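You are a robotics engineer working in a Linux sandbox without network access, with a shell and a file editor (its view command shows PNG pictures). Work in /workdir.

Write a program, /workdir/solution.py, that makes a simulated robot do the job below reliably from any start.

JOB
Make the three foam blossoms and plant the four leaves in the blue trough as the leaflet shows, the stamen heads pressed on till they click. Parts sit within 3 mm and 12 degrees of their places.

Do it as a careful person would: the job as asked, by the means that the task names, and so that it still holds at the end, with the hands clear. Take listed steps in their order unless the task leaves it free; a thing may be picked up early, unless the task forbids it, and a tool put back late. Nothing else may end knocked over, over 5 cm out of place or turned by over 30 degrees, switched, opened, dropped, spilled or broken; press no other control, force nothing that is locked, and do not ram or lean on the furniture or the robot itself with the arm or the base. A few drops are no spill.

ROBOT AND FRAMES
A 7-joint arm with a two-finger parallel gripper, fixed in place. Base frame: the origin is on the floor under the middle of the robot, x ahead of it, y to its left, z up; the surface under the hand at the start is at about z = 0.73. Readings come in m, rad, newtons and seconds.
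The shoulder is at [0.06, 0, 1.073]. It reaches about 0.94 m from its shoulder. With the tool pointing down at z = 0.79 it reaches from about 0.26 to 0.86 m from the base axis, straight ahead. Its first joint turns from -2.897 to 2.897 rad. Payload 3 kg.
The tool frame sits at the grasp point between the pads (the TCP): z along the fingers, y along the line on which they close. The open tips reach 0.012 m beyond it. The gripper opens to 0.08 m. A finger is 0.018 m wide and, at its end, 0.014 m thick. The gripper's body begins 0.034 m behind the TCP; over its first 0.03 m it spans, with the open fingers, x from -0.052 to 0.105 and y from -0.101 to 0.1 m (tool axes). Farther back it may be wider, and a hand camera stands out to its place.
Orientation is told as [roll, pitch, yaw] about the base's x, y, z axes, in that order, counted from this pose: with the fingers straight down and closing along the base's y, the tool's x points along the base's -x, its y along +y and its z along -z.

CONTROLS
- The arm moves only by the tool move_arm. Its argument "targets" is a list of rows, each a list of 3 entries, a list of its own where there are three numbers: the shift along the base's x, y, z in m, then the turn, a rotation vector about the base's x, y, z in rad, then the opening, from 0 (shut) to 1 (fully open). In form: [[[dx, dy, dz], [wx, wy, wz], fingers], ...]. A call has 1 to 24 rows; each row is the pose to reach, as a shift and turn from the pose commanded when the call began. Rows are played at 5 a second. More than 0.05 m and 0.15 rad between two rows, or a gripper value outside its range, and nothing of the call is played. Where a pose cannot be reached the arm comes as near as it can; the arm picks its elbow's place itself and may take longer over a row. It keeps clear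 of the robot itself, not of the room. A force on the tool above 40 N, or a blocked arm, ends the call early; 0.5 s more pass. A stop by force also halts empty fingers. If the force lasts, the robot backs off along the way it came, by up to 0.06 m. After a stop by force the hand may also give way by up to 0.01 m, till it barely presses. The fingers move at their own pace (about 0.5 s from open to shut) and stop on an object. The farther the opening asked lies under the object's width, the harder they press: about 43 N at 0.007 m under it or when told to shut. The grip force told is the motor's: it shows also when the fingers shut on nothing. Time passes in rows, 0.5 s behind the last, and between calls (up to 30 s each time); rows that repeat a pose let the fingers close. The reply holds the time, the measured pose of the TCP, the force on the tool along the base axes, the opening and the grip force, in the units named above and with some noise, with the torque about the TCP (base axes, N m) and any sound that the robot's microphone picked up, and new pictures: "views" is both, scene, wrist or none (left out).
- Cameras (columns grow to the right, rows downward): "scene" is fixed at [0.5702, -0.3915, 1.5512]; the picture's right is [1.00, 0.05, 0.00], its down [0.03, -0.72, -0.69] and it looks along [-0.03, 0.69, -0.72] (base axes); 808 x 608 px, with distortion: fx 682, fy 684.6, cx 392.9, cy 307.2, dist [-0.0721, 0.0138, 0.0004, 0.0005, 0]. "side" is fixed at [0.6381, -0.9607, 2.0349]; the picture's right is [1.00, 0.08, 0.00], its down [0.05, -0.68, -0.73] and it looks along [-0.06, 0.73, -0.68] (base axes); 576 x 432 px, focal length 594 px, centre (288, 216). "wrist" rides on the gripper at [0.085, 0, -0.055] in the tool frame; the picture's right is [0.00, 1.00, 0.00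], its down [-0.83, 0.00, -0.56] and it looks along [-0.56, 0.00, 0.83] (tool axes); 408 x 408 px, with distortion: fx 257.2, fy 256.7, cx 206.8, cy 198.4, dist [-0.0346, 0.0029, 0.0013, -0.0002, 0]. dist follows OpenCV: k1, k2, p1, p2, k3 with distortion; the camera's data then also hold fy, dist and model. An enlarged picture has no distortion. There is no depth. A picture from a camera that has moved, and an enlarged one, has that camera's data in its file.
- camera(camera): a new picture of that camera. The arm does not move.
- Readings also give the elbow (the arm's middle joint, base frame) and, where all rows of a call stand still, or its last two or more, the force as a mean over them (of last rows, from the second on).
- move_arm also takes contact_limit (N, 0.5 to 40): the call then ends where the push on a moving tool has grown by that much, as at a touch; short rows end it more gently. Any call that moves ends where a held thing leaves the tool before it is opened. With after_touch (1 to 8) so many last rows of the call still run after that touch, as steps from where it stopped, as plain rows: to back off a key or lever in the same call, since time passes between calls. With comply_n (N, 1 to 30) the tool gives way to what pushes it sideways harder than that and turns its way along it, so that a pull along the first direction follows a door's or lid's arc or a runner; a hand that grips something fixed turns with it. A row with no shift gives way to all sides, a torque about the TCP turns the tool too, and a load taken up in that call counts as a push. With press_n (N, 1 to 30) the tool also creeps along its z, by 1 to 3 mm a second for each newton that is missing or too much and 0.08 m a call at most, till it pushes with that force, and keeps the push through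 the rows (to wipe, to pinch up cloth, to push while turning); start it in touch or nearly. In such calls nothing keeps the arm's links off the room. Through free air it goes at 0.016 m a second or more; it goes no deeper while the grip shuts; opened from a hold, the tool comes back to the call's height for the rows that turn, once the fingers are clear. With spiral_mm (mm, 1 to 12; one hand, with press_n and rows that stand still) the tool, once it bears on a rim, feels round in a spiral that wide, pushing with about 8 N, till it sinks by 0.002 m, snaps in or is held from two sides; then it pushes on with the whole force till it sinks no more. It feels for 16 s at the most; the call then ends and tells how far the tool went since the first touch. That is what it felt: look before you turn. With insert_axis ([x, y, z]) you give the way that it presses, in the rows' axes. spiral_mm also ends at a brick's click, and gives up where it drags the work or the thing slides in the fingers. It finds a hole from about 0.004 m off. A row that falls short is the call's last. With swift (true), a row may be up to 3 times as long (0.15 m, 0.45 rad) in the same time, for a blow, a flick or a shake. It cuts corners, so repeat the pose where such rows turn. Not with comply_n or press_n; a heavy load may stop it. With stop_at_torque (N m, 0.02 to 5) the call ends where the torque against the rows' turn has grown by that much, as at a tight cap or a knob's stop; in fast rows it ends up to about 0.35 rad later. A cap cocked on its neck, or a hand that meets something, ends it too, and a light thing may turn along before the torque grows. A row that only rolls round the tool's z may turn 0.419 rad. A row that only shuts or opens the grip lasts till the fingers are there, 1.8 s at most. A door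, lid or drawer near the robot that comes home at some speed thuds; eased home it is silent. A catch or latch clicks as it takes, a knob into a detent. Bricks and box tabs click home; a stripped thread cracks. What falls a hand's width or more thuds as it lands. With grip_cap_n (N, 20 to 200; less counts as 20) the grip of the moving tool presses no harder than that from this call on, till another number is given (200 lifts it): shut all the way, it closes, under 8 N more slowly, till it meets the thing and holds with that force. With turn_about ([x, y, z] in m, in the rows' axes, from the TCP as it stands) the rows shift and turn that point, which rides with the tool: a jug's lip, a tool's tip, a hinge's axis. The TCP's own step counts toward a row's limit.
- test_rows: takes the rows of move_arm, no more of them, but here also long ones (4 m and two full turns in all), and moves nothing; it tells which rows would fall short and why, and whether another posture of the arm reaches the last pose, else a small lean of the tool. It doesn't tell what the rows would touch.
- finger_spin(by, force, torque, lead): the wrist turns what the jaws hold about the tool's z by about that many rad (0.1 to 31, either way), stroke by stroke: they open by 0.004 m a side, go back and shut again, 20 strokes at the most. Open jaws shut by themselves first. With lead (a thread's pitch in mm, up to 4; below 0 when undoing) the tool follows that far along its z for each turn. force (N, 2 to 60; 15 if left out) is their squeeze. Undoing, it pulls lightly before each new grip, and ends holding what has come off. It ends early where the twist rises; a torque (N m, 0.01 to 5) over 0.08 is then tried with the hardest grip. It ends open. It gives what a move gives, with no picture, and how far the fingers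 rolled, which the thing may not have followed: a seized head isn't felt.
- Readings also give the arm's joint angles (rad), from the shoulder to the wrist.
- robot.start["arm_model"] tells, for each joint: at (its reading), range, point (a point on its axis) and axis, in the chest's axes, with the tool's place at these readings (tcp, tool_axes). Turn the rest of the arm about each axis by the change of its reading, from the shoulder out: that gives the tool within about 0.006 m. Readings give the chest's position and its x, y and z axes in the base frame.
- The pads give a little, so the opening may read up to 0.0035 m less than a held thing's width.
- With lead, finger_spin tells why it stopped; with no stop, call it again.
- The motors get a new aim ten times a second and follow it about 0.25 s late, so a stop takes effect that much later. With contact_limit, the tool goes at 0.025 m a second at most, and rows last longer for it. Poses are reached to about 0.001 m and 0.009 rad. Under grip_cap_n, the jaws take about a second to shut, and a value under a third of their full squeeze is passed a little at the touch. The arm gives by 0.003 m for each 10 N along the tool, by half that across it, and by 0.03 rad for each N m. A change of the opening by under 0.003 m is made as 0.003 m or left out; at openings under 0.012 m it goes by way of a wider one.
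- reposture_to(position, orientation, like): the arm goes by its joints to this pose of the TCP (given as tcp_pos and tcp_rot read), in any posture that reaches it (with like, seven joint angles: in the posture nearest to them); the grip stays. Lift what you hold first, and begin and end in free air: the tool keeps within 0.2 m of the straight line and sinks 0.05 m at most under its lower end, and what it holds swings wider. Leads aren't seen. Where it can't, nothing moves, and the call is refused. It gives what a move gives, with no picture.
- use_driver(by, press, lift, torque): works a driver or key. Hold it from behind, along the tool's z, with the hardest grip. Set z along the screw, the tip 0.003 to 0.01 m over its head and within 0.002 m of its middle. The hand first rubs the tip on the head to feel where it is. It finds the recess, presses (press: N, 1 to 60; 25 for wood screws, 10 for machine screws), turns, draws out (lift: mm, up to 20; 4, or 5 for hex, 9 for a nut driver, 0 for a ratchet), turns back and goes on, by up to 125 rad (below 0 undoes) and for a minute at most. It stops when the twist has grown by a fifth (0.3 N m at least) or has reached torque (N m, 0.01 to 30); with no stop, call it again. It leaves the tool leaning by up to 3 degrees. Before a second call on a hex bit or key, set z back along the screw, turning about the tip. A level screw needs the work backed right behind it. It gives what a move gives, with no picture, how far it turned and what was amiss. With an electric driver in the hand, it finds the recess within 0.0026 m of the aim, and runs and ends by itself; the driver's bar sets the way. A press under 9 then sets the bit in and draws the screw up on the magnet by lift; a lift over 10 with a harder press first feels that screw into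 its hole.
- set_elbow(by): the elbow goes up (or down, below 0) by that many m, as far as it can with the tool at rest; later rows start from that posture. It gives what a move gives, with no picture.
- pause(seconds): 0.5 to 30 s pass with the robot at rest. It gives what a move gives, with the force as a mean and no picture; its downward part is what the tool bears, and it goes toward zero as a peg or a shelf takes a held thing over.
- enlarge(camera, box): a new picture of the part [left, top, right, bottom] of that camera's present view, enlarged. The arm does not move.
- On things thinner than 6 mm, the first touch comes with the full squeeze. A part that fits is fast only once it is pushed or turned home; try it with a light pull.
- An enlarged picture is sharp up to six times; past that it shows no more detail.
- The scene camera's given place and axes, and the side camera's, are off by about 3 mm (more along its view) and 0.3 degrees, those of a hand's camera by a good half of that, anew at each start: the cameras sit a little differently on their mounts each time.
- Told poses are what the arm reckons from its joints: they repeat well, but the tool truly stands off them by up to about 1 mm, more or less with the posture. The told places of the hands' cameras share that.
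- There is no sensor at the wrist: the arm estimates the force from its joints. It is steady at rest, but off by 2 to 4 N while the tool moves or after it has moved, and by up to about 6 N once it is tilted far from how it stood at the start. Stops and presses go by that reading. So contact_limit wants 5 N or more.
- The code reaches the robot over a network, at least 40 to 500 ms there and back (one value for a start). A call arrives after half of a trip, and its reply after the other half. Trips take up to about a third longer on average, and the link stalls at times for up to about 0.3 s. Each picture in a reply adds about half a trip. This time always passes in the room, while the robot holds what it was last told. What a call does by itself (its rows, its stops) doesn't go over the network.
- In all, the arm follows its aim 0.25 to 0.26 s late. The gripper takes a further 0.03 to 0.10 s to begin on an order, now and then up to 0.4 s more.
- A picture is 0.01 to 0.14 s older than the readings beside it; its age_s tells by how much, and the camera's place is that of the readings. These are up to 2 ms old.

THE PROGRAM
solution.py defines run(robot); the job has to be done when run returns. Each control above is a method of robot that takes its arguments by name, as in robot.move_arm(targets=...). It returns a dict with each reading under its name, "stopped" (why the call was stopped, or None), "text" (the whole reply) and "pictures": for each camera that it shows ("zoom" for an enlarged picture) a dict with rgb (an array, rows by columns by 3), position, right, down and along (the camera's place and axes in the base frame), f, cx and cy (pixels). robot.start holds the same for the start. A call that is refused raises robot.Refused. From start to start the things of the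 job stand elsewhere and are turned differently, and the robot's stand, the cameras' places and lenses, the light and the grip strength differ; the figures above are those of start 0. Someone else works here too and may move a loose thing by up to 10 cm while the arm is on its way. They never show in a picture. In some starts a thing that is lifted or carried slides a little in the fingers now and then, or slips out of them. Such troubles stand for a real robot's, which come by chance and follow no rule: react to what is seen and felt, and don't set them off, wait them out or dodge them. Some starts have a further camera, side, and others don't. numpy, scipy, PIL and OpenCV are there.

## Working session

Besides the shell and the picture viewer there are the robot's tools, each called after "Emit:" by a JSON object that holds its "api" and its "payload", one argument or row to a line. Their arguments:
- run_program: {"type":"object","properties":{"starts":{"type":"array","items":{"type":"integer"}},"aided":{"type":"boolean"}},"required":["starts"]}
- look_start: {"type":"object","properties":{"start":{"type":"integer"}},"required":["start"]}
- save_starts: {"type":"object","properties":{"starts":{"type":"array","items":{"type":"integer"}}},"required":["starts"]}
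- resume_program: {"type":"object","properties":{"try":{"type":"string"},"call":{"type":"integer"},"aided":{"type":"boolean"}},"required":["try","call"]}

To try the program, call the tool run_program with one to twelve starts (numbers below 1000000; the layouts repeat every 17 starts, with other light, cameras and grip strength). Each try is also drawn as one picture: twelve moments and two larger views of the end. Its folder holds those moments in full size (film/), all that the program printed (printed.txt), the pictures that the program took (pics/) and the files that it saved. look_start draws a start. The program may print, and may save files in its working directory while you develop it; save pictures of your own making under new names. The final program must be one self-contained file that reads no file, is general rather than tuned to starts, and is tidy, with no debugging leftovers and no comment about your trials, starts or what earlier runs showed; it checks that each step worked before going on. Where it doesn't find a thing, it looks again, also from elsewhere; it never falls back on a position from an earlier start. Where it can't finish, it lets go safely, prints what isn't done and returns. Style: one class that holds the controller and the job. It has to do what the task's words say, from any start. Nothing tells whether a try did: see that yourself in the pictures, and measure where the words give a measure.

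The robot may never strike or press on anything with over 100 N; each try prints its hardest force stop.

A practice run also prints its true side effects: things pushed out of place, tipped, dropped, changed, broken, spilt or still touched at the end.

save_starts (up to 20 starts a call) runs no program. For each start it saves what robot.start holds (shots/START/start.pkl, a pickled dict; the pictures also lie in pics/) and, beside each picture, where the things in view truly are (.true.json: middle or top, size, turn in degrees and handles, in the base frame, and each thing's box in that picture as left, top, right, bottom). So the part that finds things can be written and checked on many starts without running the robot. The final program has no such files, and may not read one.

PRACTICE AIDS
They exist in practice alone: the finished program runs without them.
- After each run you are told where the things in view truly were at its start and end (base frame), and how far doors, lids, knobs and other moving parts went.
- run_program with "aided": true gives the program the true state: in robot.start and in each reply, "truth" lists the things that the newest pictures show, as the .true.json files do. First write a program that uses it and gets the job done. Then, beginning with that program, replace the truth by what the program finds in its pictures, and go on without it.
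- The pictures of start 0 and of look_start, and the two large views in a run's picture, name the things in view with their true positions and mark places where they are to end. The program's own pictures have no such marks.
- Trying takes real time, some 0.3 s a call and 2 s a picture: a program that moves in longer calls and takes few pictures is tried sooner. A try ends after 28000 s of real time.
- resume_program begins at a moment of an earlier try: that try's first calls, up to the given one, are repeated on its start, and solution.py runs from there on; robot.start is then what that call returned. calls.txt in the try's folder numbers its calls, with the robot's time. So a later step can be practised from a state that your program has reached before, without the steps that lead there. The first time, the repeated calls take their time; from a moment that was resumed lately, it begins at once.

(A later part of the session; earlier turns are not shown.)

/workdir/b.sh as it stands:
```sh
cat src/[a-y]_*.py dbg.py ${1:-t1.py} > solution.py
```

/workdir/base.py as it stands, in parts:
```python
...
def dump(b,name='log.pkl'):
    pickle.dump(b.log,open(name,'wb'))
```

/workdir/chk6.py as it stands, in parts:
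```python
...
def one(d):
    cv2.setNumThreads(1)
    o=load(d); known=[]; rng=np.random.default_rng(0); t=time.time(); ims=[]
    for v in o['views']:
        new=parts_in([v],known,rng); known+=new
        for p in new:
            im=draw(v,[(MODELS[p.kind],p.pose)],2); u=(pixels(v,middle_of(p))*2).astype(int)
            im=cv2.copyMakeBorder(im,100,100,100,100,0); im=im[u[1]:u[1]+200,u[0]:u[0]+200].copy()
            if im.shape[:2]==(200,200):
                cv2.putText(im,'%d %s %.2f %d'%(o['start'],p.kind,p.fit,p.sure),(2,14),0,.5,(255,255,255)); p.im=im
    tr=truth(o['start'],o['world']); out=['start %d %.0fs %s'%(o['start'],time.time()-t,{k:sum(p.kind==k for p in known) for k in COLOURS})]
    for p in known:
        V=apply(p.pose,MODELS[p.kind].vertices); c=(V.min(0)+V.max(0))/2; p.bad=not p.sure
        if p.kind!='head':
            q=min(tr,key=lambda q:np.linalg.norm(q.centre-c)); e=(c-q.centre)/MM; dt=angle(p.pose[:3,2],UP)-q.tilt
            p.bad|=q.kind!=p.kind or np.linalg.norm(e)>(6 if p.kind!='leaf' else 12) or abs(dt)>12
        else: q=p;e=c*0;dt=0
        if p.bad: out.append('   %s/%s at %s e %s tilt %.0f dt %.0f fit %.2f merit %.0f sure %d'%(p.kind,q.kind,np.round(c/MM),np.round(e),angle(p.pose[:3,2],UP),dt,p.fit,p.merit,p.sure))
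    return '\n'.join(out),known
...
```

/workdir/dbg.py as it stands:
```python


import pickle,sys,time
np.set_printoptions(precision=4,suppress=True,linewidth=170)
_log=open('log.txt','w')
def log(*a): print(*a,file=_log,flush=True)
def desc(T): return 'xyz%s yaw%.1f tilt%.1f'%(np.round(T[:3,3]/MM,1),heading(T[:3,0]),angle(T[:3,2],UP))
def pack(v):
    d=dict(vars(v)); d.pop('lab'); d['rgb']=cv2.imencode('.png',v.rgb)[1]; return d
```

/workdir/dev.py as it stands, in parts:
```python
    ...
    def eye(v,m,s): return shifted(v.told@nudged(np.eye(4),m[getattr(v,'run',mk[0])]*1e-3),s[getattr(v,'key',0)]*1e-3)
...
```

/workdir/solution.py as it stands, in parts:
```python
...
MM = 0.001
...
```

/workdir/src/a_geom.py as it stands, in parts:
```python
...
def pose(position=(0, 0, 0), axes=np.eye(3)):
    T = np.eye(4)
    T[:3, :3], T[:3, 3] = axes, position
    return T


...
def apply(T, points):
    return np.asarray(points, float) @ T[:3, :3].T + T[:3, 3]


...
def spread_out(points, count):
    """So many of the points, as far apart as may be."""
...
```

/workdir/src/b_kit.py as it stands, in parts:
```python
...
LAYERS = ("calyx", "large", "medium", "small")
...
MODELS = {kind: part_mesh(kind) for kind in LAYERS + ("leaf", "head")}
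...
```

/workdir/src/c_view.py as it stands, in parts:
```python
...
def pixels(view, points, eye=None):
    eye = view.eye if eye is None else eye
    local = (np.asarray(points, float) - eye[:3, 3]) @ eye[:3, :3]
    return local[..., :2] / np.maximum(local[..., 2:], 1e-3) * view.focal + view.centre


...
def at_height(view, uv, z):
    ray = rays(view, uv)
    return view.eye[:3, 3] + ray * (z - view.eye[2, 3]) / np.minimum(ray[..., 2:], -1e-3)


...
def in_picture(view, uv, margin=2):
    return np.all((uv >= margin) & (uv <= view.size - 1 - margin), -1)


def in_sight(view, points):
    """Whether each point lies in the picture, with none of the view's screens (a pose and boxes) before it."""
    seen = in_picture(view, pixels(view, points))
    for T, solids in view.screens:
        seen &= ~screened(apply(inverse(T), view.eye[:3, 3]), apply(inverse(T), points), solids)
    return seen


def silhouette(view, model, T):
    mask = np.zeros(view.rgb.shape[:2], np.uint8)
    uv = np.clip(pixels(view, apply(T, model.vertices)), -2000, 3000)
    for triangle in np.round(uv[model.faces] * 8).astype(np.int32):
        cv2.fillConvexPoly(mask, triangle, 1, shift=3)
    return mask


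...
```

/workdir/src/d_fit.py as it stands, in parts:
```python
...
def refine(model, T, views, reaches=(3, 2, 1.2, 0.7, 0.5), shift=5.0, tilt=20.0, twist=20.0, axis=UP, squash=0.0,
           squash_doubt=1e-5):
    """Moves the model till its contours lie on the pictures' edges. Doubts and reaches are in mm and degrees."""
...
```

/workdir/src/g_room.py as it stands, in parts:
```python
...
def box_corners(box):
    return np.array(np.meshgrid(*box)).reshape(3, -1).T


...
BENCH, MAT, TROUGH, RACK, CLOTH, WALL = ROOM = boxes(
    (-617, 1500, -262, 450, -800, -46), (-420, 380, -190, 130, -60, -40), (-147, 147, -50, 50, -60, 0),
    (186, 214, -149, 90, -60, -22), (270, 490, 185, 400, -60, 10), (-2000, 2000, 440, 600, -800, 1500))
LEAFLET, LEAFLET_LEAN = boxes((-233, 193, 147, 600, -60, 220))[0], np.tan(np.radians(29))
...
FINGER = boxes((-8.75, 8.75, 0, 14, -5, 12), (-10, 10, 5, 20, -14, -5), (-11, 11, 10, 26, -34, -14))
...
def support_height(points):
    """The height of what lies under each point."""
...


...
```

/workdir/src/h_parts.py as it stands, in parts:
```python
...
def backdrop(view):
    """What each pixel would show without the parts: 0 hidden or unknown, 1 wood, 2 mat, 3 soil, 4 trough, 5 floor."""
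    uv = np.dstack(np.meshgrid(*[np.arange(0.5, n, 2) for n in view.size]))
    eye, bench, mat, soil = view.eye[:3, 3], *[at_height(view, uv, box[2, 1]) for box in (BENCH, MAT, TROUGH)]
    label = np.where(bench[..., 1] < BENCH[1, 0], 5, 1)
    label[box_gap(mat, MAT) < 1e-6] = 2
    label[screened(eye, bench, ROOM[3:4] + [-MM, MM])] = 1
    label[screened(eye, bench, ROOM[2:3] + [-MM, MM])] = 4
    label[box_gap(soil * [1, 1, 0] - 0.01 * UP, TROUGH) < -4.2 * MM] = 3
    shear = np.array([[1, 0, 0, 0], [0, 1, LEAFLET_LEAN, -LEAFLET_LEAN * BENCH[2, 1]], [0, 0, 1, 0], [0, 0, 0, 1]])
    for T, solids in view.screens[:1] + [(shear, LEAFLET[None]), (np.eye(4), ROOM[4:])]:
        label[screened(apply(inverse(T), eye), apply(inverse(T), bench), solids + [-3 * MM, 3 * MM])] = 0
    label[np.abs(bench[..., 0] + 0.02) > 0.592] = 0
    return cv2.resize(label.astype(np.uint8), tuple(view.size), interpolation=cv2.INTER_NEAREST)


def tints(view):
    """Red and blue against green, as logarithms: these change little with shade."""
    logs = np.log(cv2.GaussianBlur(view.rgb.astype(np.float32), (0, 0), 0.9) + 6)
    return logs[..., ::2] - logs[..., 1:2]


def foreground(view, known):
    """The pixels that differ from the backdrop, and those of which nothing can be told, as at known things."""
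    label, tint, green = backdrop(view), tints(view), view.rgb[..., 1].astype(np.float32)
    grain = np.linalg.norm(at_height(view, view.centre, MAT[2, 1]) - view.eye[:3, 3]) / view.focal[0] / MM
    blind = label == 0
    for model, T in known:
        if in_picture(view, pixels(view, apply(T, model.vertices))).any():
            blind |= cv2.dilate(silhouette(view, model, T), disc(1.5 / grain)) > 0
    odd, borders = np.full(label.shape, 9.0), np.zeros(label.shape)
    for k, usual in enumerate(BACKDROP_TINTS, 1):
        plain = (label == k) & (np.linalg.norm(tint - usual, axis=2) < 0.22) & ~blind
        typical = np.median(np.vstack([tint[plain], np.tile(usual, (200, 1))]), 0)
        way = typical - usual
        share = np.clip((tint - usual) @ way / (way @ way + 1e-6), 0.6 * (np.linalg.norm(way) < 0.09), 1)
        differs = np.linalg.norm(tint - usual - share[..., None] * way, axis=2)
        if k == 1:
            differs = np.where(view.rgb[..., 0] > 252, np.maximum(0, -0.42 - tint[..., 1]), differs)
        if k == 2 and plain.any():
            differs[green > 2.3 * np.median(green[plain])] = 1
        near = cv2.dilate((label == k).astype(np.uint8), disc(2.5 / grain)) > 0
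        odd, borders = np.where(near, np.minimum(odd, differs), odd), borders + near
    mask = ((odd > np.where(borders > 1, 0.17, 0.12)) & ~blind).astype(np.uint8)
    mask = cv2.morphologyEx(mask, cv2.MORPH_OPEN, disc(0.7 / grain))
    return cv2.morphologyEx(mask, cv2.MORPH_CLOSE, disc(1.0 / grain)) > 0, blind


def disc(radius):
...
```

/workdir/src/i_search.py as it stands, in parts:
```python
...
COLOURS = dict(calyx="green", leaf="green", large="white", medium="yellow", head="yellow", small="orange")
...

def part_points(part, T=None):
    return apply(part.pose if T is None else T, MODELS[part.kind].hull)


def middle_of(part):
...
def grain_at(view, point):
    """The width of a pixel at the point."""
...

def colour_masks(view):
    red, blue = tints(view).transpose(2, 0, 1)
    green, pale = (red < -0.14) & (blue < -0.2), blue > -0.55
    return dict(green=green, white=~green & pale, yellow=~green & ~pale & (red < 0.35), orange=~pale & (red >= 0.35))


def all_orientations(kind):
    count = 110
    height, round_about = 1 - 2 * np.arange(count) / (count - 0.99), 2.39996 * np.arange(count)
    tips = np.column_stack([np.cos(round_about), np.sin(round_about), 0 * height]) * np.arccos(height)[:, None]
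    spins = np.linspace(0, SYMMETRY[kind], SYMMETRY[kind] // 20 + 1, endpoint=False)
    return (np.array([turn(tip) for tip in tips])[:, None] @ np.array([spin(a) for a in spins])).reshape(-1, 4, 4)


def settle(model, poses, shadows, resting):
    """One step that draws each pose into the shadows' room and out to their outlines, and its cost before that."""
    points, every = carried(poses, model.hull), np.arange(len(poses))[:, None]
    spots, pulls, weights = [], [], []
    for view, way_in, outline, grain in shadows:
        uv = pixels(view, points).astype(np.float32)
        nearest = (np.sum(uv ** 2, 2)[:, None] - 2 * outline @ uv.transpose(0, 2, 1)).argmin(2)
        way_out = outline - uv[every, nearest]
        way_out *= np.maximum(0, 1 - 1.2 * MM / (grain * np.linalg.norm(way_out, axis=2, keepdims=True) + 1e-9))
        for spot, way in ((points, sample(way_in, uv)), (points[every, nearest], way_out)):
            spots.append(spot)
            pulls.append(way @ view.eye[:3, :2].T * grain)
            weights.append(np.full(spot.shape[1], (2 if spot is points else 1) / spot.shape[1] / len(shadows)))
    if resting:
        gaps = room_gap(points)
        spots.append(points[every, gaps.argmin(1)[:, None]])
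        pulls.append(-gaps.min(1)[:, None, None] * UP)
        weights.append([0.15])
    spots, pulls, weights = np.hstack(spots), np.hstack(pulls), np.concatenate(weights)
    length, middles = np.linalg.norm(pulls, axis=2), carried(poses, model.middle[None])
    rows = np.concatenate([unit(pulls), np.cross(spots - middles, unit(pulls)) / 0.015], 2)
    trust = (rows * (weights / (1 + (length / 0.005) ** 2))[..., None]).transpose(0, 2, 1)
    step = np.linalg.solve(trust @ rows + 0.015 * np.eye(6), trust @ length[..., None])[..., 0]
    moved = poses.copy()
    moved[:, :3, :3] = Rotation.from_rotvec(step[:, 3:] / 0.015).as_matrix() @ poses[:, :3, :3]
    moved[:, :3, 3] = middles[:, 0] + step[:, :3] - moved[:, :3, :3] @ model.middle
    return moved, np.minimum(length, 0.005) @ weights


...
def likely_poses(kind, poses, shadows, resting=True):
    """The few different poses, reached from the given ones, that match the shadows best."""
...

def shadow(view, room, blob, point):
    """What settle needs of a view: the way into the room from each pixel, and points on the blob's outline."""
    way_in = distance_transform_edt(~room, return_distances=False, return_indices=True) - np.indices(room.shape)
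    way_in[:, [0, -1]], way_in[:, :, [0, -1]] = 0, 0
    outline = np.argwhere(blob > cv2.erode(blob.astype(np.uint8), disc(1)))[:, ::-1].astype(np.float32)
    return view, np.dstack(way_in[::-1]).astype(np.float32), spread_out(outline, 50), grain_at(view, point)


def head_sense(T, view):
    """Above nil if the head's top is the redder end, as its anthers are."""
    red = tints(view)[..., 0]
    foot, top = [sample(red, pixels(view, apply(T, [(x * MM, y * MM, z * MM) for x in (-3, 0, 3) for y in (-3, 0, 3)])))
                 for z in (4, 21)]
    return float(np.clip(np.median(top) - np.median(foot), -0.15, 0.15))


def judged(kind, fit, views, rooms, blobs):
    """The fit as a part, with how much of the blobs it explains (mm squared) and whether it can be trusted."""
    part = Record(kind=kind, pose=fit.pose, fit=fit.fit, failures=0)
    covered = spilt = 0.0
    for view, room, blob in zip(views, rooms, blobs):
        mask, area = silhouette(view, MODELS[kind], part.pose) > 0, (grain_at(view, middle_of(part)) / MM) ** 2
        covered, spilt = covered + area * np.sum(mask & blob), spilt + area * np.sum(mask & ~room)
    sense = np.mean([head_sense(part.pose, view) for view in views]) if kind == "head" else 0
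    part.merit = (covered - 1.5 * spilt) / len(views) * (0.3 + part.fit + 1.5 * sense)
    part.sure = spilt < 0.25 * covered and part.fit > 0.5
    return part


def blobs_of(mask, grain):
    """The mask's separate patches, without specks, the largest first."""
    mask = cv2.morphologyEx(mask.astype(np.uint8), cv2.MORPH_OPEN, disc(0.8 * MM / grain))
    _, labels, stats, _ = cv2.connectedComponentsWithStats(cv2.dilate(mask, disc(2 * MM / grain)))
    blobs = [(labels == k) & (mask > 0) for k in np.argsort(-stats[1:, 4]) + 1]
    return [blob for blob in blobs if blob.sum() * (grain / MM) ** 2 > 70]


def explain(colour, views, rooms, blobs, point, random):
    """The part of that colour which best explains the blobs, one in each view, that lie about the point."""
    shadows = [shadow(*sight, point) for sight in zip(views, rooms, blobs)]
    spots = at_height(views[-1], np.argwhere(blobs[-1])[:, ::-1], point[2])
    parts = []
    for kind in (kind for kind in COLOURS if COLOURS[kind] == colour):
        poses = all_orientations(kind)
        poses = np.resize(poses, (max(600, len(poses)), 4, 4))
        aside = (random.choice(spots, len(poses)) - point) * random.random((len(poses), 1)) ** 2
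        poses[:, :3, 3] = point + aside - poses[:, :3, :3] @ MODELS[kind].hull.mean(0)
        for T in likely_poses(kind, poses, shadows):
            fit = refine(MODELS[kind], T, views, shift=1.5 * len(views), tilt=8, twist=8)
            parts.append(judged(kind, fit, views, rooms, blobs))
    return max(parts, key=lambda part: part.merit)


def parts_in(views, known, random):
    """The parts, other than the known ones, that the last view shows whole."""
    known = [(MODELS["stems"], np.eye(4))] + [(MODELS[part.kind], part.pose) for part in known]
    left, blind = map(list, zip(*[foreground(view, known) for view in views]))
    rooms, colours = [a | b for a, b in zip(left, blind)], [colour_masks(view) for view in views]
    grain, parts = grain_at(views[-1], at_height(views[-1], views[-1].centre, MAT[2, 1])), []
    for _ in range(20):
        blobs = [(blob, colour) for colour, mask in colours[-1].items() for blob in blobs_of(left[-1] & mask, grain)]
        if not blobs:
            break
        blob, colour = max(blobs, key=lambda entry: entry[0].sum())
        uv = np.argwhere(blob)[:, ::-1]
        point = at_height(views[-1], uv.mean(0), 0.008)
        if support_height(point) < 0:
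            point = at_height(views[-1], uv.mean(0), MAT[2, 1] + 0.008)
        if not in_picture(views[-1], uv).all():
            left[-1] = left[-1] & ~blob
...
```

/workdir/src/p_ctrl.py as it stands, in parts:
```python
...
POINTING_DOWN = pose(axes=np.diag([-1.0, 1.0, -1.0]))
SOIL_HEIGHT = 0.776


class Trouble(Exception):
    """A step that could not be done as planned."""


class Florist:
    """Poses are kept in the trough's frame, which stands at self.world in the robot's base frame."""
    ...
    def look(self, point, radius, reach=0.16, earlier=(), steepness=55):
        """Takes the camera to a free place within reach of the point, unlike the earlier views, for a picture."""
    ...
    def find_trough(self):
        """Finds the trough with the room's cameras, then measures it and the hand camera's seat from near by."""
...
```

View /workdir/v/a.png

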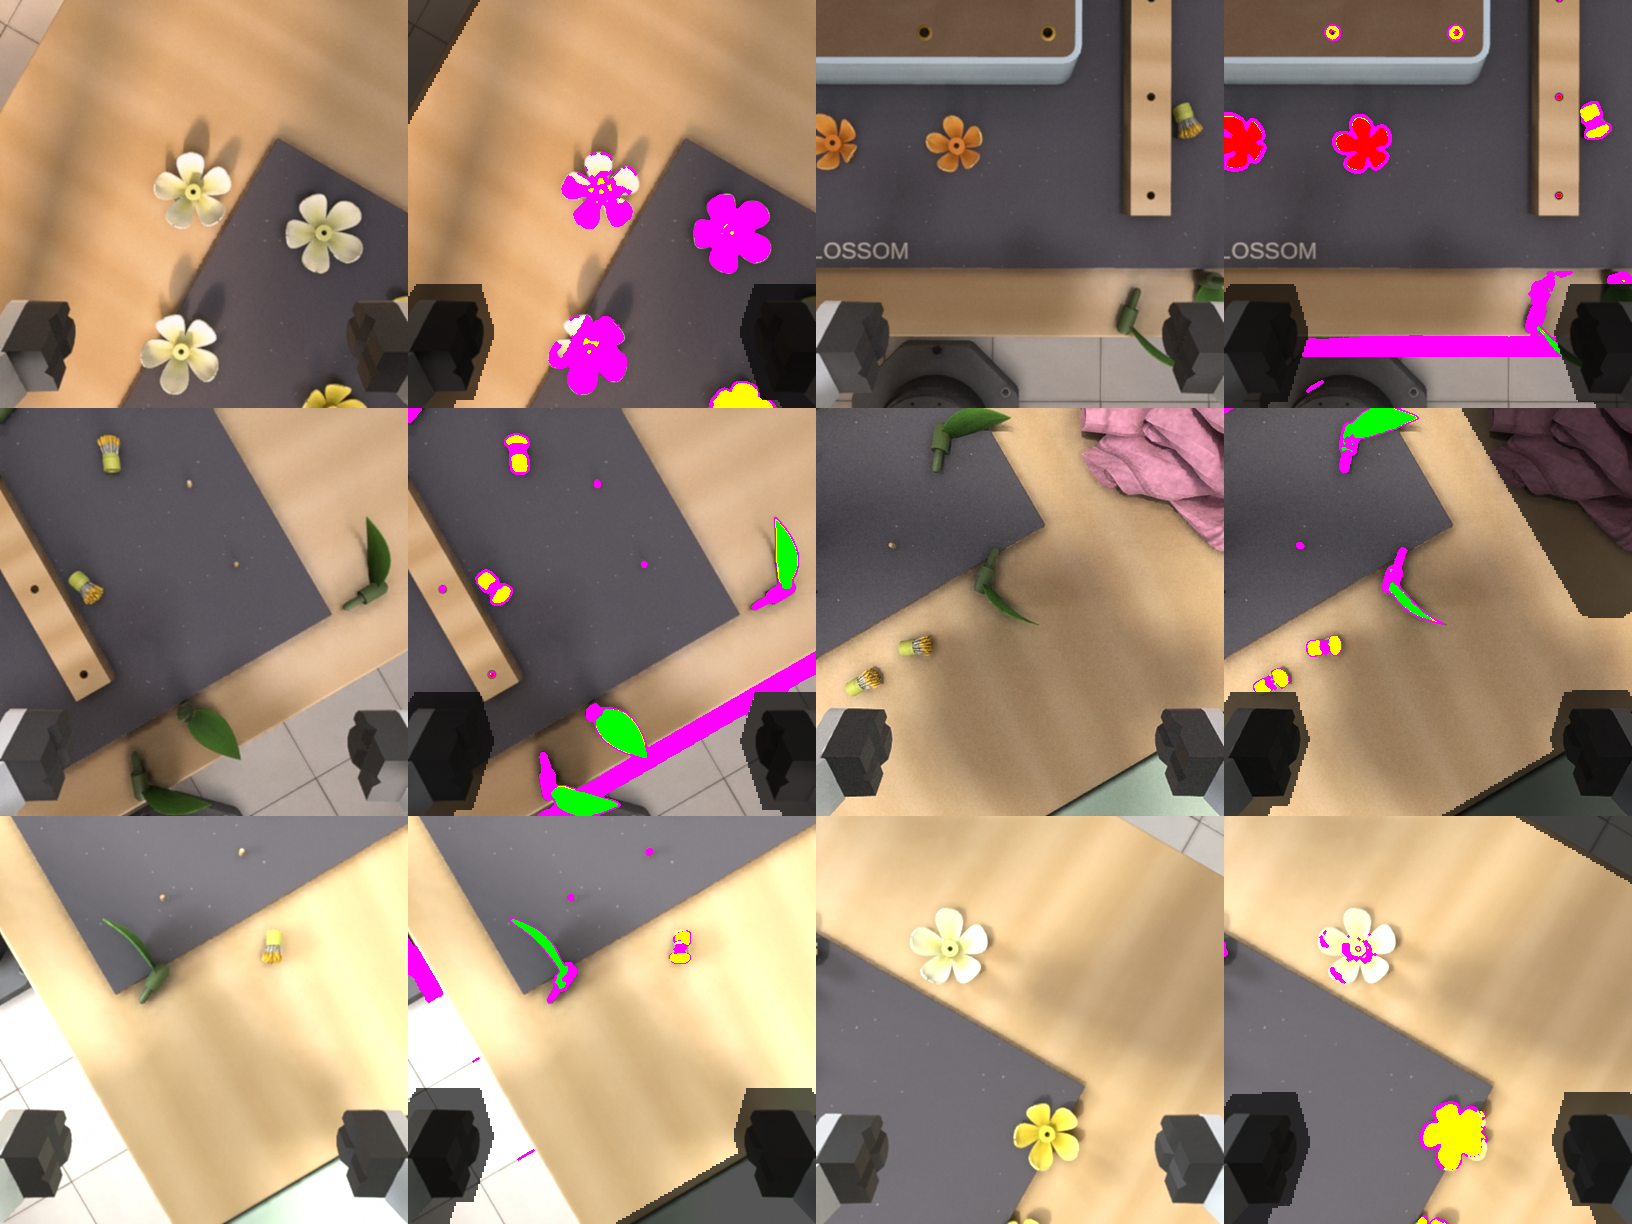

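```bash
cd /workdir && python - <<'E'
s=open('src/g_room.py').read()
s=s.replace("-262, 450","-248, 450")
open('src/g_room.py','w').write(s)
s=open('src/h_parts.py').read()
s=s.replace('''            differs = np.where(view.rgb[..., 0] > 252, np.maximum(0, -0.42 - tint[..., 1]), differs)
''','''            paler = cv2.morphologyEx(cv2.blur(view.rgb[..., 2], (3, 3)), cv2.MORPH_TOPHAT, disc(11 / grain)) > 18
            differs = np.where(view.rgb[..., 0] > 250, np.maximum(paler, -0.36 - tint[..., 1]), differs)
''')
open('src/h_parts.py','w').write(s)
s=open('src/i_search.py').read()
a=s.index('def colour_masks'); b=s.index('def all_orientations')
s=s[:a]+'''def opened(mask, radius):
    return cv2.morphologyEx(mask.astype(np.uint8), cv2.MORPH_OPEN, disc(radius)) > 0


def grown(mask, radius):
    return cv2.dilate(mask.astype(np.uint8), disc(radius)) > 0


def colour_patches(view, mask, grain):
    """Where the mask clearly has the colour of one or another kind of part."""
    red, blue = tints(view).transpose(2, 0, 1)
    green, pale = (red < -0.12) & (blue < -0.2), blue > -0.58
    patches = dict(green=(green, 1), white=(~green & (blue > -0.7), 6.5), yellow=(~green & ~pale & (red < 0.35), 2.5),
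                   orange=(~pale & (red >= 0.33), 3.5))
    return {colour: opened(mask & patch, radius * MM / grain) for colour, (patch, radius) in patches.items()}


'''+s[b:]
a=s.index('def blobs_of')
s=s[:a]+'''def blobs_of(mask, grain):
    """The mask's separate patches, without specks, the largest first."""
    mask = opened(mask, 0.8 * MM / grain)
    _, labels, stats, _ = cv2.connectedComponentsWithStats(grown(mask, 3 * MM / grain).astype(np.uint8))
    blobs = [(labels == k) & mask for k in np.argsort(-stats[1:, 4]) + 1]
    return [blob for blob in blobs if blob.sum() * (grain / MM) ** 2 > 90]


def coloured_blobs(sight, colour):
    """The blobs not yet explained that hold this colour, less what has another."""
    foreign = np.any([patch for other, patch in sight.patches.items() if other != colour], 0) & ~sight.patches[colour]
    blobs = blobs_of(sight.left & ~grown(foreign, 1.5 * MM / sight.grain), sight.grain)
    return [blob for blob in blobs if np.sum(blob & sight.patches[colour]) * (sight.grain / MM) ** 2 > 35]


def explain(colour, blob, sights, random):
    """The part of that colour which best explains a blob of the last sight, and what the others show there."""
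    view, uv = sights[-1].view, np.argwhere(blob)[:, ::-1]
    on_soil = support_height(at_height(view, uv.mean(0), 0.008)) == 0
    spots = at_height(view, uv, 0.008 + (0 if on_soil else MAT[2, 1]))
    point, shadows = spots.mean(0), [shadow(sights[-1], blob)]
    for sight in sights[:-1]:
        there = np.zeros_like(blob)
        there[tuple(np.clip(pixels(sight.view, spots), 0, sight.view.size - 1).astype(int).T[::-1])] = True
        same = [other for other in coloured_blobs(sight, colour) if np.any(other & grown(there, 4 * MM / sight.grain))]
        if same:
            shadows.append(shadow(sight, np.any(same, 0)))
    parts = []
    for kind in (kind for kind in COLOURS if COLOURS[kind] == colour):
        poses = all_orientations(kind)
        poses = np.resize(poses, (max(600, len(poses)), 4, 4))
        aside = (random.choice(spots, len(poses)) - point) * random.random((len(poses), 1)) ** 2
        poses[:, :3, 3] = point + aside - poses[:, :3, :3] @ MODELS[kind].hull.mean(0)
        for T in likely_poses(kind, poses, shadows):
            fit = refine(MODELS[kind], T, [each.view for each in shadows], shift=1.5 * len(shadows), tilt=8, twist=8)
            parts.append(judged(kind, fit, shadows))
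    return max(parts, key=lambda part: part.merit)


def make_sight(view, known):
    """A view sorted into what is left to explain, its colours, and the room within which a part may lie."""
    grain = grain_at(view, at_height(view, view.centre, MAT[2, 1]))
    mask, blind = foreground(view, [(MODELS["stems"], np.eye(4))] + [(MODELS[part.kind], part.pose) for part in known])
    room = blind | mask | ~grown(~grown(mask, 3 * MM / grain), 3 * MM / grain)
    return Record(view=view, grain=grain, left=mask, room=room, patches=colour_patches(view, mask, grain))


def parts_in(views, known, random):
    """The parts, other than the known ones, that the last view shows whole."""
    sights, parts = [make_sight(view, known) for view in views], []
    last = sights[-1]
    for _ in range(20):
        blobs = [(colour, blob) for colour in last.patches for blob in coloured_blobs(last, colour)]
        if not blobs:
            break
        colour, blob = max(blobs, key=lambda entry: entry[1].sum())
        whole = in_picture(last.view, np.argwhere(blob)[:, ::-1]).all()
        part = explain(colour, blob, sights, random) if whole else None
        if part and part.merit > 40:
            parts.append(part)
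            for sight in sights:
                sight.left &= ~grown(silhouette(sight.view, MODELS[part.kind], part.pose), 2.5 * MM / sight.grain)
        if not (part and part.sure) or np.sum(last.left & blob) > 0.85 * blob.sum():
            last.left &= ~blob
    return parts
'''
a=s.index('def shadow('); b=s.index('def head_sense')
s=s[:a]+'''def shadow(sight, blob):
    """The sight with a blob, points on its outline, and the way into the room from each pixel."""
    way_in = distance_transform_edt(~sight.room, return_distances=False, return_indices=True) - np.indices(blob.shape)
    way_in[:, [0, -1]], way_in[:, :, [0, -1]] = 0, 0
    outline = np.argwhere(blob & grown(~blob, 1))[:, ::-1].astype(np.float32)
    return Record(**vars(sight), blob=blob, outline=spread_out(outline, 50),
                  way_in=np.dstack(way_in[::-1]).astype(np.float32))


'''+s[b:]
a=s.index('def judged('); b=s.index('def blobs_of')
s=s[:a]+'''def judged(kind, fit, shadows):
    """The fit as a part, with how much of the blobs it explains (mm squared) and whether it can be trusted."""
    covered = spilt = sense = 0.0
    for each in shadows:
        area = silhouette(each.view, MODELS[kind], fit.pose) * (each.grain / MM) ** 2 / len(shadows)
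        covered, spilt = covered + area[each.blob].sum(), spilt + area[~each.room].sum()
        sense += head_sense(fit.pose, each.view) / len(shadows) if kind == "head" else 0
    return Record(kind=kind, pose=fit.pose, fit=fit.fit, merit=(covered - 1.5 * spilt) * (0.2 + fit.fit + 1.5 * sense),
                  sure=spilt < 0.25 * covered and fit.fit > 0.6, failures=0)


'''+s[b:]
s=s.replace('''    for view, way_in, outline, grain in shadows:
''','''    for view, way_in, outline, grain in ((each.view, each.way_in, each.outline, each.grain) for each in shadows):
''')
open('src/i_search.py','w').write(s)
E
export OMP_NUM_THREADS=1 OPENBLAS_NUM_THREADS=1; time python chk6.py
```

```text
start 0 19s {'calyx': 4, 'leaf': 4, 'large': 4, 'medium': 3, 'head': 4, 'small': 3}
   large/large at [-455.   60.  -38.] e [-0. -1.  3.] tilt 178 dt 178 fit 0.88 merit 2187 sure 1
   small/small at [ 60. -98. -29.] e [-2. -1.  4.] tilt 158 dt 158 fit 0.94 merit 1322 sure 1
   large/leaf at [ 192. -214.  -18.] e [-21.  19.  14.] tilt 69 dt -21 fit 0.34 merit 176 sure 0
   leaf/leaf at [ 203. -239.  -20.] e [-9. -7. 13.] tilt 78 dt -12 fit 0.60 merit 57 sure 1
   calyx/leaf at [ 192. -232.  -31.] e [-21.  -0.   1.] tilt 117 dt 27 fit 0.48 merit 91 sure 0
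start 10 18s {'calyx': 3, 'leaf': 3, 'large': 4, 'medium': 3, 'head': 3, 'small': 4}
   large/large at [-456.   54.  -37.] e [2. 1. 3.] tilt 177 dt 177 fit 0.90 merit 2305 sure 1
   small/small at [ 39. -91. -24.] e [-2. -1.  9.] tilt 135 dt 135 fit 0.84 merit 515 sure 1
   leaf/leaf at [ 204. -173.  -28.] e [-1. -0. 13.] tilt 42 dt -1 fit 0.95 merit 1217 sure 1
   small/small at [ 40. -91. -28.] e [-1. -1.  5.] tilt 151 dt 151 fit 0.88 merit 279 sure 1
   leaf/leaf at [228.  90. -26.] e [ 3. -2. -0.] tilt 103 dt 13 fit 0.63 merit 365 sure 1
   large/leaf at [258. 103. -11.] e [-10.  23.  15.] tilt 84 dt -6 fit 0.40 merit 137 sure 0
start 12 17s {'calyx': 3, 'leaf': 4, 'large': 3, 'medium': 3, 'head': 3, 'small': 3}
   large/large at [-399. -142.  -35.] e [-1. -1. -0.] tilt 168 dt 168 fit 0.92 merit 2527 sure 1
   leaf/leaf at [ 197. -129.  -18.] e [-3.  0. 16.] tilt 27 dt -2 fit 0.88 merit 1414 sure 1
   leaf/leaf at [203.  59. -18.] e [ 7. -0. 14.] tilt 4 dt -20 fit 0.51 merit 899 sure 0
start 13 18s {'calyx': 3, 'leaf': 3, 'large': 3, 'medium': 4, 'head': 3, 'small': 3}
   medium/medium at [-325. -200.  -19.] e [-11.   6.  19.] tilt 105 dt 96 fit 0.55 merit 161 sure 0
   calyx/calyx at [-206.  113.  -34.] e [1. 2. 1.] tilt 171 dt 171 fit 0.97 merit 660 sure 1
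start 15 17s {'calyx': 3, 'leaf': 4, 'large': 3, 'medium': 2, 'head': 3, 'small': 4}
   large/large at [-408.   99.  -34.] e [ 2. -2.  1.] tilt 167 dt 167 fit 0.89 merit 2337 sure 1
   large/large at [-404. -116.  -32.] e [ 1. -1.  2.] tilt 169 dt 169 fit 0.92 merit 2441 sure 1
   calyx/calyx at [-96.  90. -31.] e [-3. -4.  4.] tilt 25 dt 25 fit 0.56 merit 86 sure 0
   small/small at [ 44. -91. -22.] e [-6. -2. 10.] tilt 118 dt 118 fit 0.52 merit 273 sure 0
   small/small at [ 49. -88. -28.] e [-0. -0.  5.] tilt 152 dt 152 fit 0.92 merit 611 sure 1
start 16 16s {'calyx': 3, 'leaf': 4, 'large': 3, 'medium': 3, 'head': 3, 'small': 3}
   large/large at [-396. -123.  -32.] e [ 2. -0.  3.] tilt 166 dt 166 fit 0.85 merit 2301 sure 1
   leaf/leaf at [ 197. -145.  -20.] e [-2. -1. 14.] tilt 29 dt -1 fit 0.85 merit 1564 sure 1
start 2 16s {'calyx': 3, 'leaf': 4, 'large': 3, 'medium': 3, 'head': 3, 'small': 3}
   large/large at [-391. -147.  -33.] e [-2.  1.  2.] tilt 167 dt 167 fit 0.90 merit 2380 sure 1
   leaf/leaf at [291. 110. -26.] e [-13.   3.  -0.] tilt 87 dt -3 fit 0.96 merit 653 sure 1
start 3 15s {'calyx': 3, 'leaf': 4, 'large': 3, 'medium': 3, 'head': 3, 'small': 3}
   medium/medium at [-310.  120.  -30.] e [ 0. -6.  4.] tilt 5 dt 5 fit 0.94 merit 2014 sure 1
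   leaf/leaf at [224.  76.   2.] e [-0. -1. 21.] tilt 13 dt 11 fit 0.73 merit 1395 sure 1
   leaf/leaf at [ 312. -191.  -32.] e [-3.  9. 10.] tilt 53 dt -0 fit 0.95 merit 1363 sure 1
start 5 16s {'calyx': 3, 'leaf': 5, 'large': 3, 'medium': 3, 'head': 3, 'small': 3}
   large/large at [-400.   92.  -35.] e [-2. -1. -1.] tilt 165 dt 165 fit 0.87 merit 2300 sure 1
   large/large at [-456. -116.  -39.] e [-1. -0.  1.] tilt 172 dt 172 fit 0.88 merit 2180 sure 1
   leaf/leaf at [ 378. -185.  -22.] e [-9. -4. 20.] tilt 164 dt 114 fit 0.56 merit 798 sure 0
   leaf/leaf at [ 379. -180.  -30.] e [-8.  0. 13.] tilt 49 dt -1 fit 0.96 merit 105 sure 1
   leaf/leaf at [412.  61. -30.] e [-1. 13.  0.] tilt 91 dt 1 fit 0.92 merit 602 sure 1
start 6 16s {'calyx': 3, 'leaf': 4, 'large': 3, 'medium': 3, 'head': 3, 'small': 3}
start 7 18s {'calyx': 4, 'leaf': 4, 'large': 3, 'medium': 3, 'head': 3, 'small': 3}
   calyx/calyx at [-214.    4.  -26.] e [ 1. -5.  9.] tilt 123 dt 123 fit 0.61 merit 75 sure 1
   calyx/calyx at [-213.   10.  -31.] e [2. 2. 4.] tilt 17 dt 17 fit 0.89 merit 224 sure 1
   leaf/leaf at [161. -62. -19.] e [-10.  -4.  10.] tilt 78 dt -3 fit 0.90 merit 872 sure 1
   leaf/leaf at [ 211. -230.  -39.] e [-2. -1. 14.] tilt 53 dt -4 fit 0.90 merit 344 sure 1
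   leaf/leaf at [229.  97. -25.] e [ 3. -8. 13.] tilt 44 dt -1 fit 0.93 merit 1462 sure 1
   leaf/leaf at [322.  97. -23.] e [13.  0.  3.] tilt 90 dt 0 fit 0.93 merit 1083 sure 1
real	1m42.917s
user	2m49.955s
sys	0m4.529s
```

View /workdir/v/a.png

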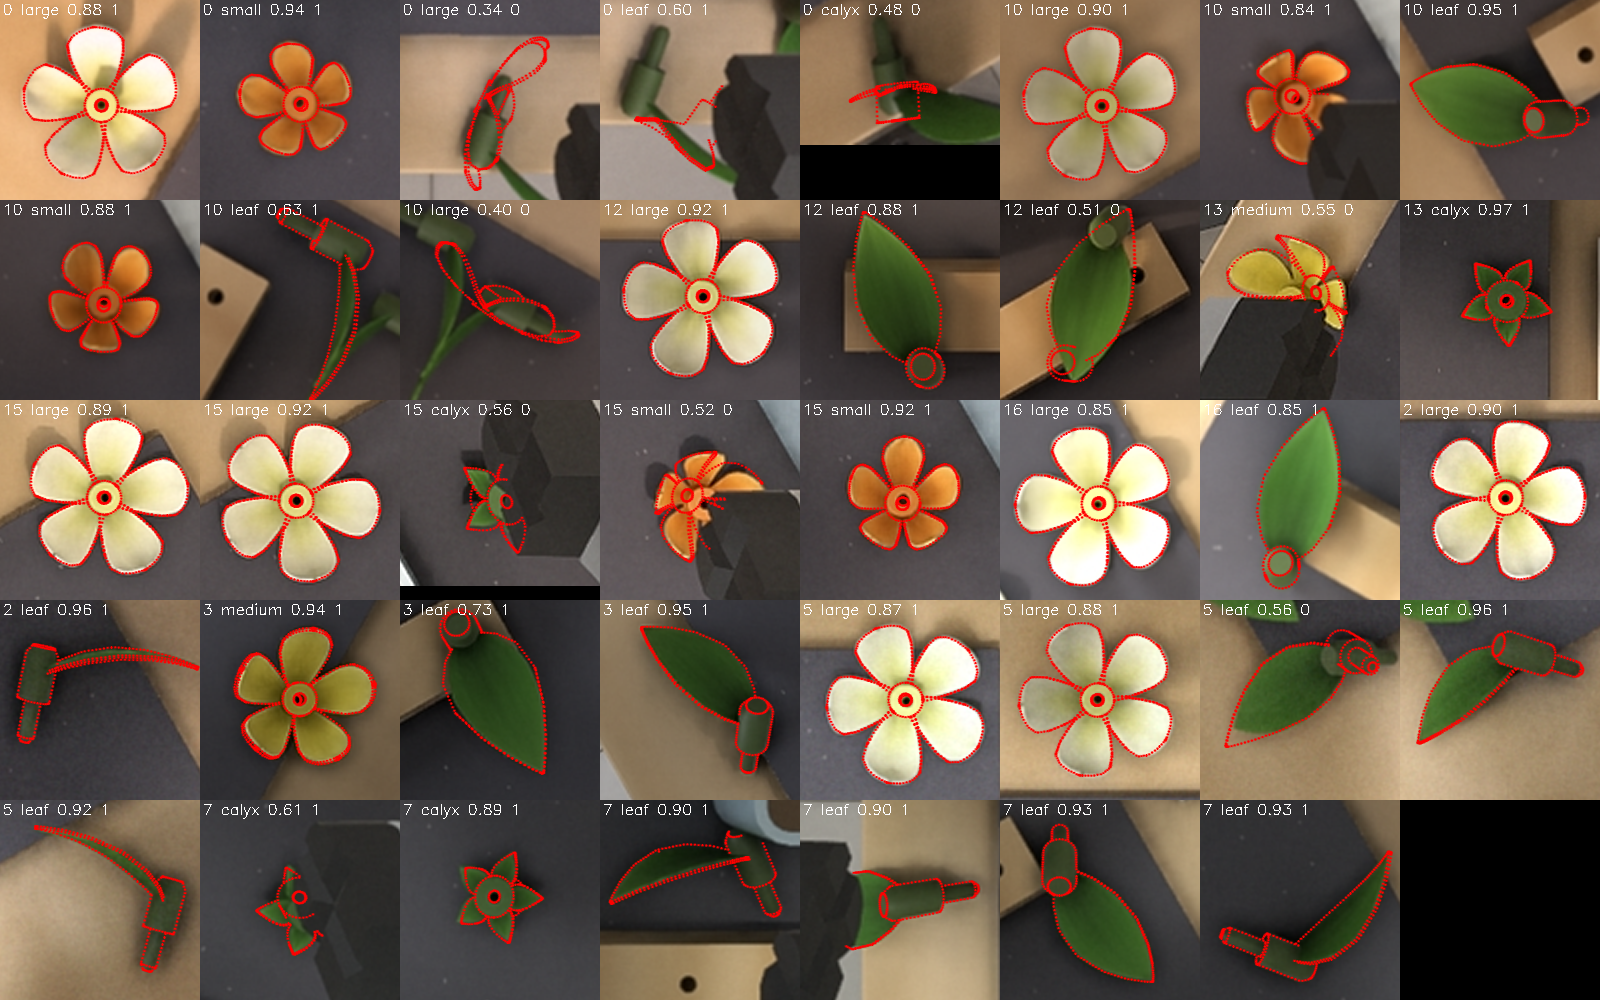

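```bash
cd /workdir && python - <<'E'
s=open('src/i_search.py').read()
s=s.replace('''    patches = dict(green=(green, 1), white=(~green & (blue > -0.7), 6.5), yellow=(~green & ~pale & (red < 0.35), 2.5),
                   orange=(~pale & (red >= 0.33), 3.5))''','''    patches = dict(green=(green, 1), white=(~green & (blue > -0.7) & (view.rgb[..., 1] > 90), 7),
                   yellow=(~green & ~pale & (red < 0.35), 2.5), orange=(~pale & (red >= 0.33), 3.5))''')
s=s.replace('''        sense += head_sense(fit.pose, each.view) / len(shadows) if kind == "head" else 0
    return Record(kind=kind, pose=fit.pose, fit=fit.fit, merit=(covered - 1.5 * spilt) * (0.2 + fit.fit + 1.5 * sense),
                  sure=spilt < 0.25 * covered and fit.fit > 0.6, failures=0)
''','''        sense += 1.5 * head_sense(fit.pose, each.view) / len(shadows) if kind == "head" else 0
    sense += 0.05 * fit.pose[2, 2] * (kind in LAYERS)
    return make_part(kind, fit.pose, spilt < 0.25 * covered and fit.fit > 0.62,
                     (covered - 1.5 * spilt) * (0.2 + fit.fit + sense))
''')
s=s.replace('''def part_points(''','''def make_part(kind, T, sure, merit=0.0):
    return Record(kind=kind, pose=T, sure=sure, merit=merit)


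def part_points(''')
s=s.replace('''def explain(colour, blob, sights, random):
    """The part of that colour which best explains a blob of the last sight, and what the others show there."""
    view, uv = sights[-1].view, np.argwhere(blob)[:, ::-1]
    on_soil = support_height(at_height(view, uv.mean(0), 0.008)) == 0
    spots = at_height(view, uv, 0.008 + (0 if on_soil else MAT[2, 1]))
    point, shadows = spots.mean(0), [shadow(sights[-1], blob)]
''','''def explain(colour, blob, sights, random):
    """The part of that colour which best explains a blob of the last sight, and what the others show there."""
    view, uv = sights[-1].view, np.argwhere(blob)[:, ::-1]
    on_soil = support_height(at_height(view, uv.mean(0), 0.008)) == 0
    spots = at_height(view, uv, 0.008 + (0 if on_soil else MAT[2, 1]))
    point, kinds = spots.mean(0), [kind for kind in COLOURS if COLOURS[kind] == colour]
    if not in_sight(view, at_height(view, np.argwhere(grown(blob, 6 * MM / sights[-1].grain))[::3, ::-1], 0.02)).all():
        return make_part(kinds[-1], pose(point - MODELS[kinds[-1]].middle), False)
    shadows = [shadow(sights[-1], blob)]
''')
s=s.replace("    for kind in (kind for kind in COLOURS if COLOURS[kind] == colour):\n","    for kind in kinds:\n")
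a=s.index("        whole = in_picture")
s=s[:a]+'''        parts.append(part := explain(colour, blob, sights, random))
        for sight in sights if part.sure else []:
            sight.left &= ~grown(silhouette(sight.view, MODELS[part.kind], part.pose), 2.5 * MM / sight.grain)
        if np.sum(last.left & blob) > 0.85 * blob.sum():
            last.left &= ~blob
    return parts


def merged(old, new):
    """Both lists of parts, without the doubtful ones that another part accounts for."""
    parts = []
    for part in sorted(new + old, key=lambda part: (not part.sure, -part.merit)):
        alike = [other for other in parts if COLOURS[other.kind] == COLOURS[part.kind]]
        if all(np.linalg.norm((part_points(other) - middle_of(part))[:, :2], axis=1).min() > 0.012 if not part.sure else
               np.linalg.norm(middle_of(other) - middle_of(part)) > 0.009 for other in alike):
            parts.append(part)
    return parts
'''
s=s.replace('''"""The parts, other than the known ones, that the last view shows whole."""''','''"""The parts, other than the known ones, that the last view shows."""''')
s=s.replace('''    if not in_sight(view, at_height(view, np.argwhere(grown(blob, 6 * MM / sights[-1].grain))[::3, ::-1], 0.02)).all():
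''','''    if np.any(grown(blob, 2) & sights[-1].cut):
''')
s=s.replace('''    return Record(view=view, grain=grain, left=mask, room=room, patches=colour_patches(view, mask, grain))''',
'''    cut = np.pad(hand_mask(view)[1:-1, 1:-1], 1, constant_values=True)
    return Record(view=view, grain=grain, left=mask, room=room, cut=cut, patches=colour_patches(view, mask, grain))''')
open('src/i_search.py','w').write(s)

s=open('src/h_parts.py').read()
s=s.replace('''    for T, solids in view.screens[:1] + [(shear, LEAFLET[None]), (np.eye(4), ROOM[4:])]:''','''    for T, solids in ((shear, LEAFLET[None]), (np.eye(4), ROOM[4:])):''')
s=s.replace('''    blind = label == 0
''','''    blind = (label == 0) | hand_mask(view)
''')
s=s.replace('''def tints(''','''def hand_mask(view):
    mask, (T, solids) = np.zeros(view.rgb.shape[:2], np.uint8), view.screens[0]
    for box in solids[:2 * len(FINGER)] + [-2 * MM, 2 * MM]:
        cv2.fillConvexPoly(mask, cv2.convexHull(pixels(view, apply(T, box_corners(box))).astype(np.int32)), 1)
    return mask > 0


def tints(''')
open('src/h_parts.py','w').write(s)

s=open('src/p_ctrl.py').read()
s=s.replace('''SOIL_HEIGHT = 0.776
''','''SOIL_HEIGHT = 0.776
SURVEY = ((-440, 60), (-440, -140), (-250, -140), (-250, 60), (0, 90), (-70, -140), (110, -140), (240, 80), (300, -140),
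          (430, -140), (430, 80))
''')
s+='''
    def survey(self):
        """Looks over the whole work place for loose parts."""
        self.loose = []
        for x, y in SURVEY:
            view = self.look(np.array([x, y, -35]) * MM, 0.15, 0.27, steepness=80)
            known = [part for part in self.loose if part.sure] + list(self.planted.values())
            self.loose = merged(self.loose, parts_in([view], known, self.random))

    def inspect(self, point, radius=0.06):
        """Finds anew, from two sides, what lies about the point."""
        views = []
        for _ in range(2):
            views.append(self.look(point, radius, 0.16, views))
        self.loose = [part for part in self.loose if np.linalg.norm(middle_of(part) - point) > 0.7 * radius]
        known = [part for part in self.loose if part.sure] + list(self.planted.values())
        self.loose = merged(self.loose, parts_in(views, known, self.random))
        self.views = views
'''
open('src/p_ctrl.py','w').write(s)
s=open('chk6.py').read()
s=s.replace("new=parts_in([v],known,rng); known+=new","new=parts_in([v],[p for p in known if p.sure],rng); known=merged(known,new)")
s=s.replace("c=(V.min(0)+V.max(0))/2","c=middle_of(p)").replace("p.fit","p.merit/1000").replace("else 12)","else 8)")
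open('chk6.py','w').write(s)
E
export OMP_NUM_THREADS=1 OPENBLAS_NUM_THREADS=1; time python chk6.py
```

```text
start 0 17s {'calyx': 3, 'leaf': 5, 'large': 3, 'medium': 3, 'head': 3, 'small': 3}
   leaf/leaf at [ 203. -241.  -32.] e [-9. -9.  1.] tilt 0 dt -90 fit 0.00 merit 0 sure 0
   leaf/leaf at [ 172. -223.  -32.] e [-41.   9.   1.] tilt 0 dt -90 fit 0.00 merit 0 sure 0
start 10 16s {'calyx': 3, 'leaf': 4, 'large': 3, 'medium': 3, 'head': 3, 'small': 3}
   leaf/leaf at [228.  90. -36.] e [  3.  -1. -10.] tilt 74 dt -16 fit 0.63 merit 626 sure 1
start 12 15s {'calyx': 3, 'leaf': 4, 'large': 3, 'medium': 3, 'head': 3, 'small': 3}
   calyx/calyx at [-198. -125.  -33.] e [0. 1. 2.] tilt 12 dt 12 fit 0.67 merit 669 sure 1
   large/large at [-373.  -30.  -32.] e [-2.  1.  3.] tilt 0 dt 0 fit 0.00 merit 0 sure 0
start 13 16s {'calyx': 3, 'leaf': 4, 'large': 5, 'medium': 3, 'head': 3, 'small': 3}
   leaf/leaf at [ 284. -236.  -32.] e [23. -8. -1.] tilt 0 dt -90 fit 0.00 merit 0 sure 0
   large/large at [-387.  -15.  -32.] e [9. 0. 2.] tilt 0 dt 0 fit 0.00 merit 0 sure 0
   large/leaf at [199.   3.   7.] e [-1. 71. 40.] tilt 103 dt 72 fit -0.01 merit -6 sure 0
   large/leaf at [206.  42.   6.] e [-100.  -27.   32.] tilt 101 dt 11 fit -0.09 merit -87 sure 0
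start 15 15s {'calyx': 3, 'leaf': 4, 'large': 4, 'medium': 2, 'head': 4, 'small': 3}
   large/leaf at [213. 189. -32.] e [ 16. 125.  -1.] tilt 0 dt -26 fit 0.00 merit 0 sure 0
   head/head at [-173. -210.  -32.] e [-0. -0. -0.] tilt 0 dt 0 fit 0.00 merit 0 sure 0
start 16 15s {'calyx': 3, 'leaf': 4, 'large': 4, 'medium': 2, 'head': 7, 'small': 3}
   head/head at [ 65. -82. -32.] e [ 0. -0. -0.] tilt 0 dt 0 fit 0.00 merit 0 sure 0
   head/head at [-288.  147.  -32.] e [-0.  0. -0.] tilt 0 dt 0 fit 0.00 merit 0 sure 0
   head/head at [-131.  -92.  -32.] e [-0. -0. -0.] tilt 0 dt 0 fit 0.00 merit 0 sure 0
   head/head at [-310.  137.  -32.] e [-0.  0. -0.] tilt 0 dt 0 fit 0.00 merit 0 sure 0
   large/leaf at [406. -71. -19.] e [40. 98. 13.] tilt 85 dt 11 fit -0.05 merit -50 sure 0
start 2 15s {'calyx': 3, 'leaf': 4, 'large': 3, 'medium': 3, 'head': 3, 'small': 3}
start 3 15s {'calyx': 3, 'leaf': 4, 'large': 3, 'medium': 3, 'head': 3, 'small': 3}
   leaf/leaf at [228.  75.   2.] e [ 3. -1. 21.] tilt 13 dt 11 fit 1.40 merit 1395 sure 1
start 5 15s {'calyx': 3, 'leaf': 4, 'large': 4, 'medium': 3, 'head': 3, 'small': 3}
   large/calyx at [-118. -233.  -32.] e [ 73. -98.   2.] tilt 0 dt 0 fit 0.00 merit 0 sure 0
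start 6 15s {'calyx': 3, 'leaf': 4, 'large': 3, 'medium': 2, 'head': 4, 'small': 3}
   calyx/calyx at [-185.    1.  -32.] e [ 4. -2.  3.] tilt 14 dt 14 fit 0.68 merit 678 sure 1
   head/head at [-354. -209.  -32.] e [-0. -0. -0.] tilt 0 dt 0 fit 0.00 merit 0 sure 0
start 7 13s {'calyx': 3, 'leaf': 5, 'large': 4, 'medium': 3, 'head': 3, 'small': 3}
   leaf/leaf at [ 249. -232.  -32.] e [36. -3. 21.] tilt 0 dt -57 fit 0.00 merit 0 sure 0
   large/leaf at [204. 211. -32.] e [-22. 106.   6.] tilt 0 dt -45 fit 0.00 merit 0 sure 0
   leaf/leaf at [162. -35. -32.] e [-9. 22. -3.] tilt 0 dt -81 fit 0.00 merit 0 sure 0
   leaf/leaf at [ 206. -217.  -32.] e [-7. 12. 21.] tilt 0 dt -57 fit 0.00 merit 0 sure 0
real	1m30.927s
user	2m33.343s
sys	0m4.454s
```

```bash
cd /workdir && python - <<'E'
s=open('src/p_ctrl.py').read()
a=s.index('SURVEY = '); b=s.index('class Trouble')
s=s[:a]+'''SURVEY = ((-440, 60), (-440, -160), (-250, -160), (-250, 60), (0, 90), (-70, -160), (110, -160), (240, 70), (290, -160),
          (430, -160), (430, 70))


'''+s[b:]
open('src/p_ctrl.py','w').write(s)
E
cat > t1.py <<'E'
def run(robot):
    f=Florist(robot); t=time.time(); f.find_trough(); f.survey(); log('survey',f.reply['time_s'],time.time()-t)
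    for p in f.loose: log(p.kind,desc(p.pose),p.sure,round(p.merit))
    sets=[]; todo=[p for p in f.loose if p.kind in('leaf','head') or not p.sure]+[[p for p in f.loose if p.kind==k][0] for k in LAYERS]
    for p in todo:
        try: f.inspect(middle_of(p))
        except Trouble as e: log('trouble',e); continue
        sets.append(dict(point=middle_of(p),views=[pack(v) for v in f.views],loose=[vars(q) for q in f.loose]))
    log('done',f.reply['time_s'],time.time()-t)
    for p in f.loose: log(p.kind,desc(p.pose),p.sure,round(p.merit))
    pickle.dump(dict(world=f.world,mount=f.mount,sets=sets,views=[]),open('out.pkl','wb'))
E
sh b.sh
```

```text
(no output)
```

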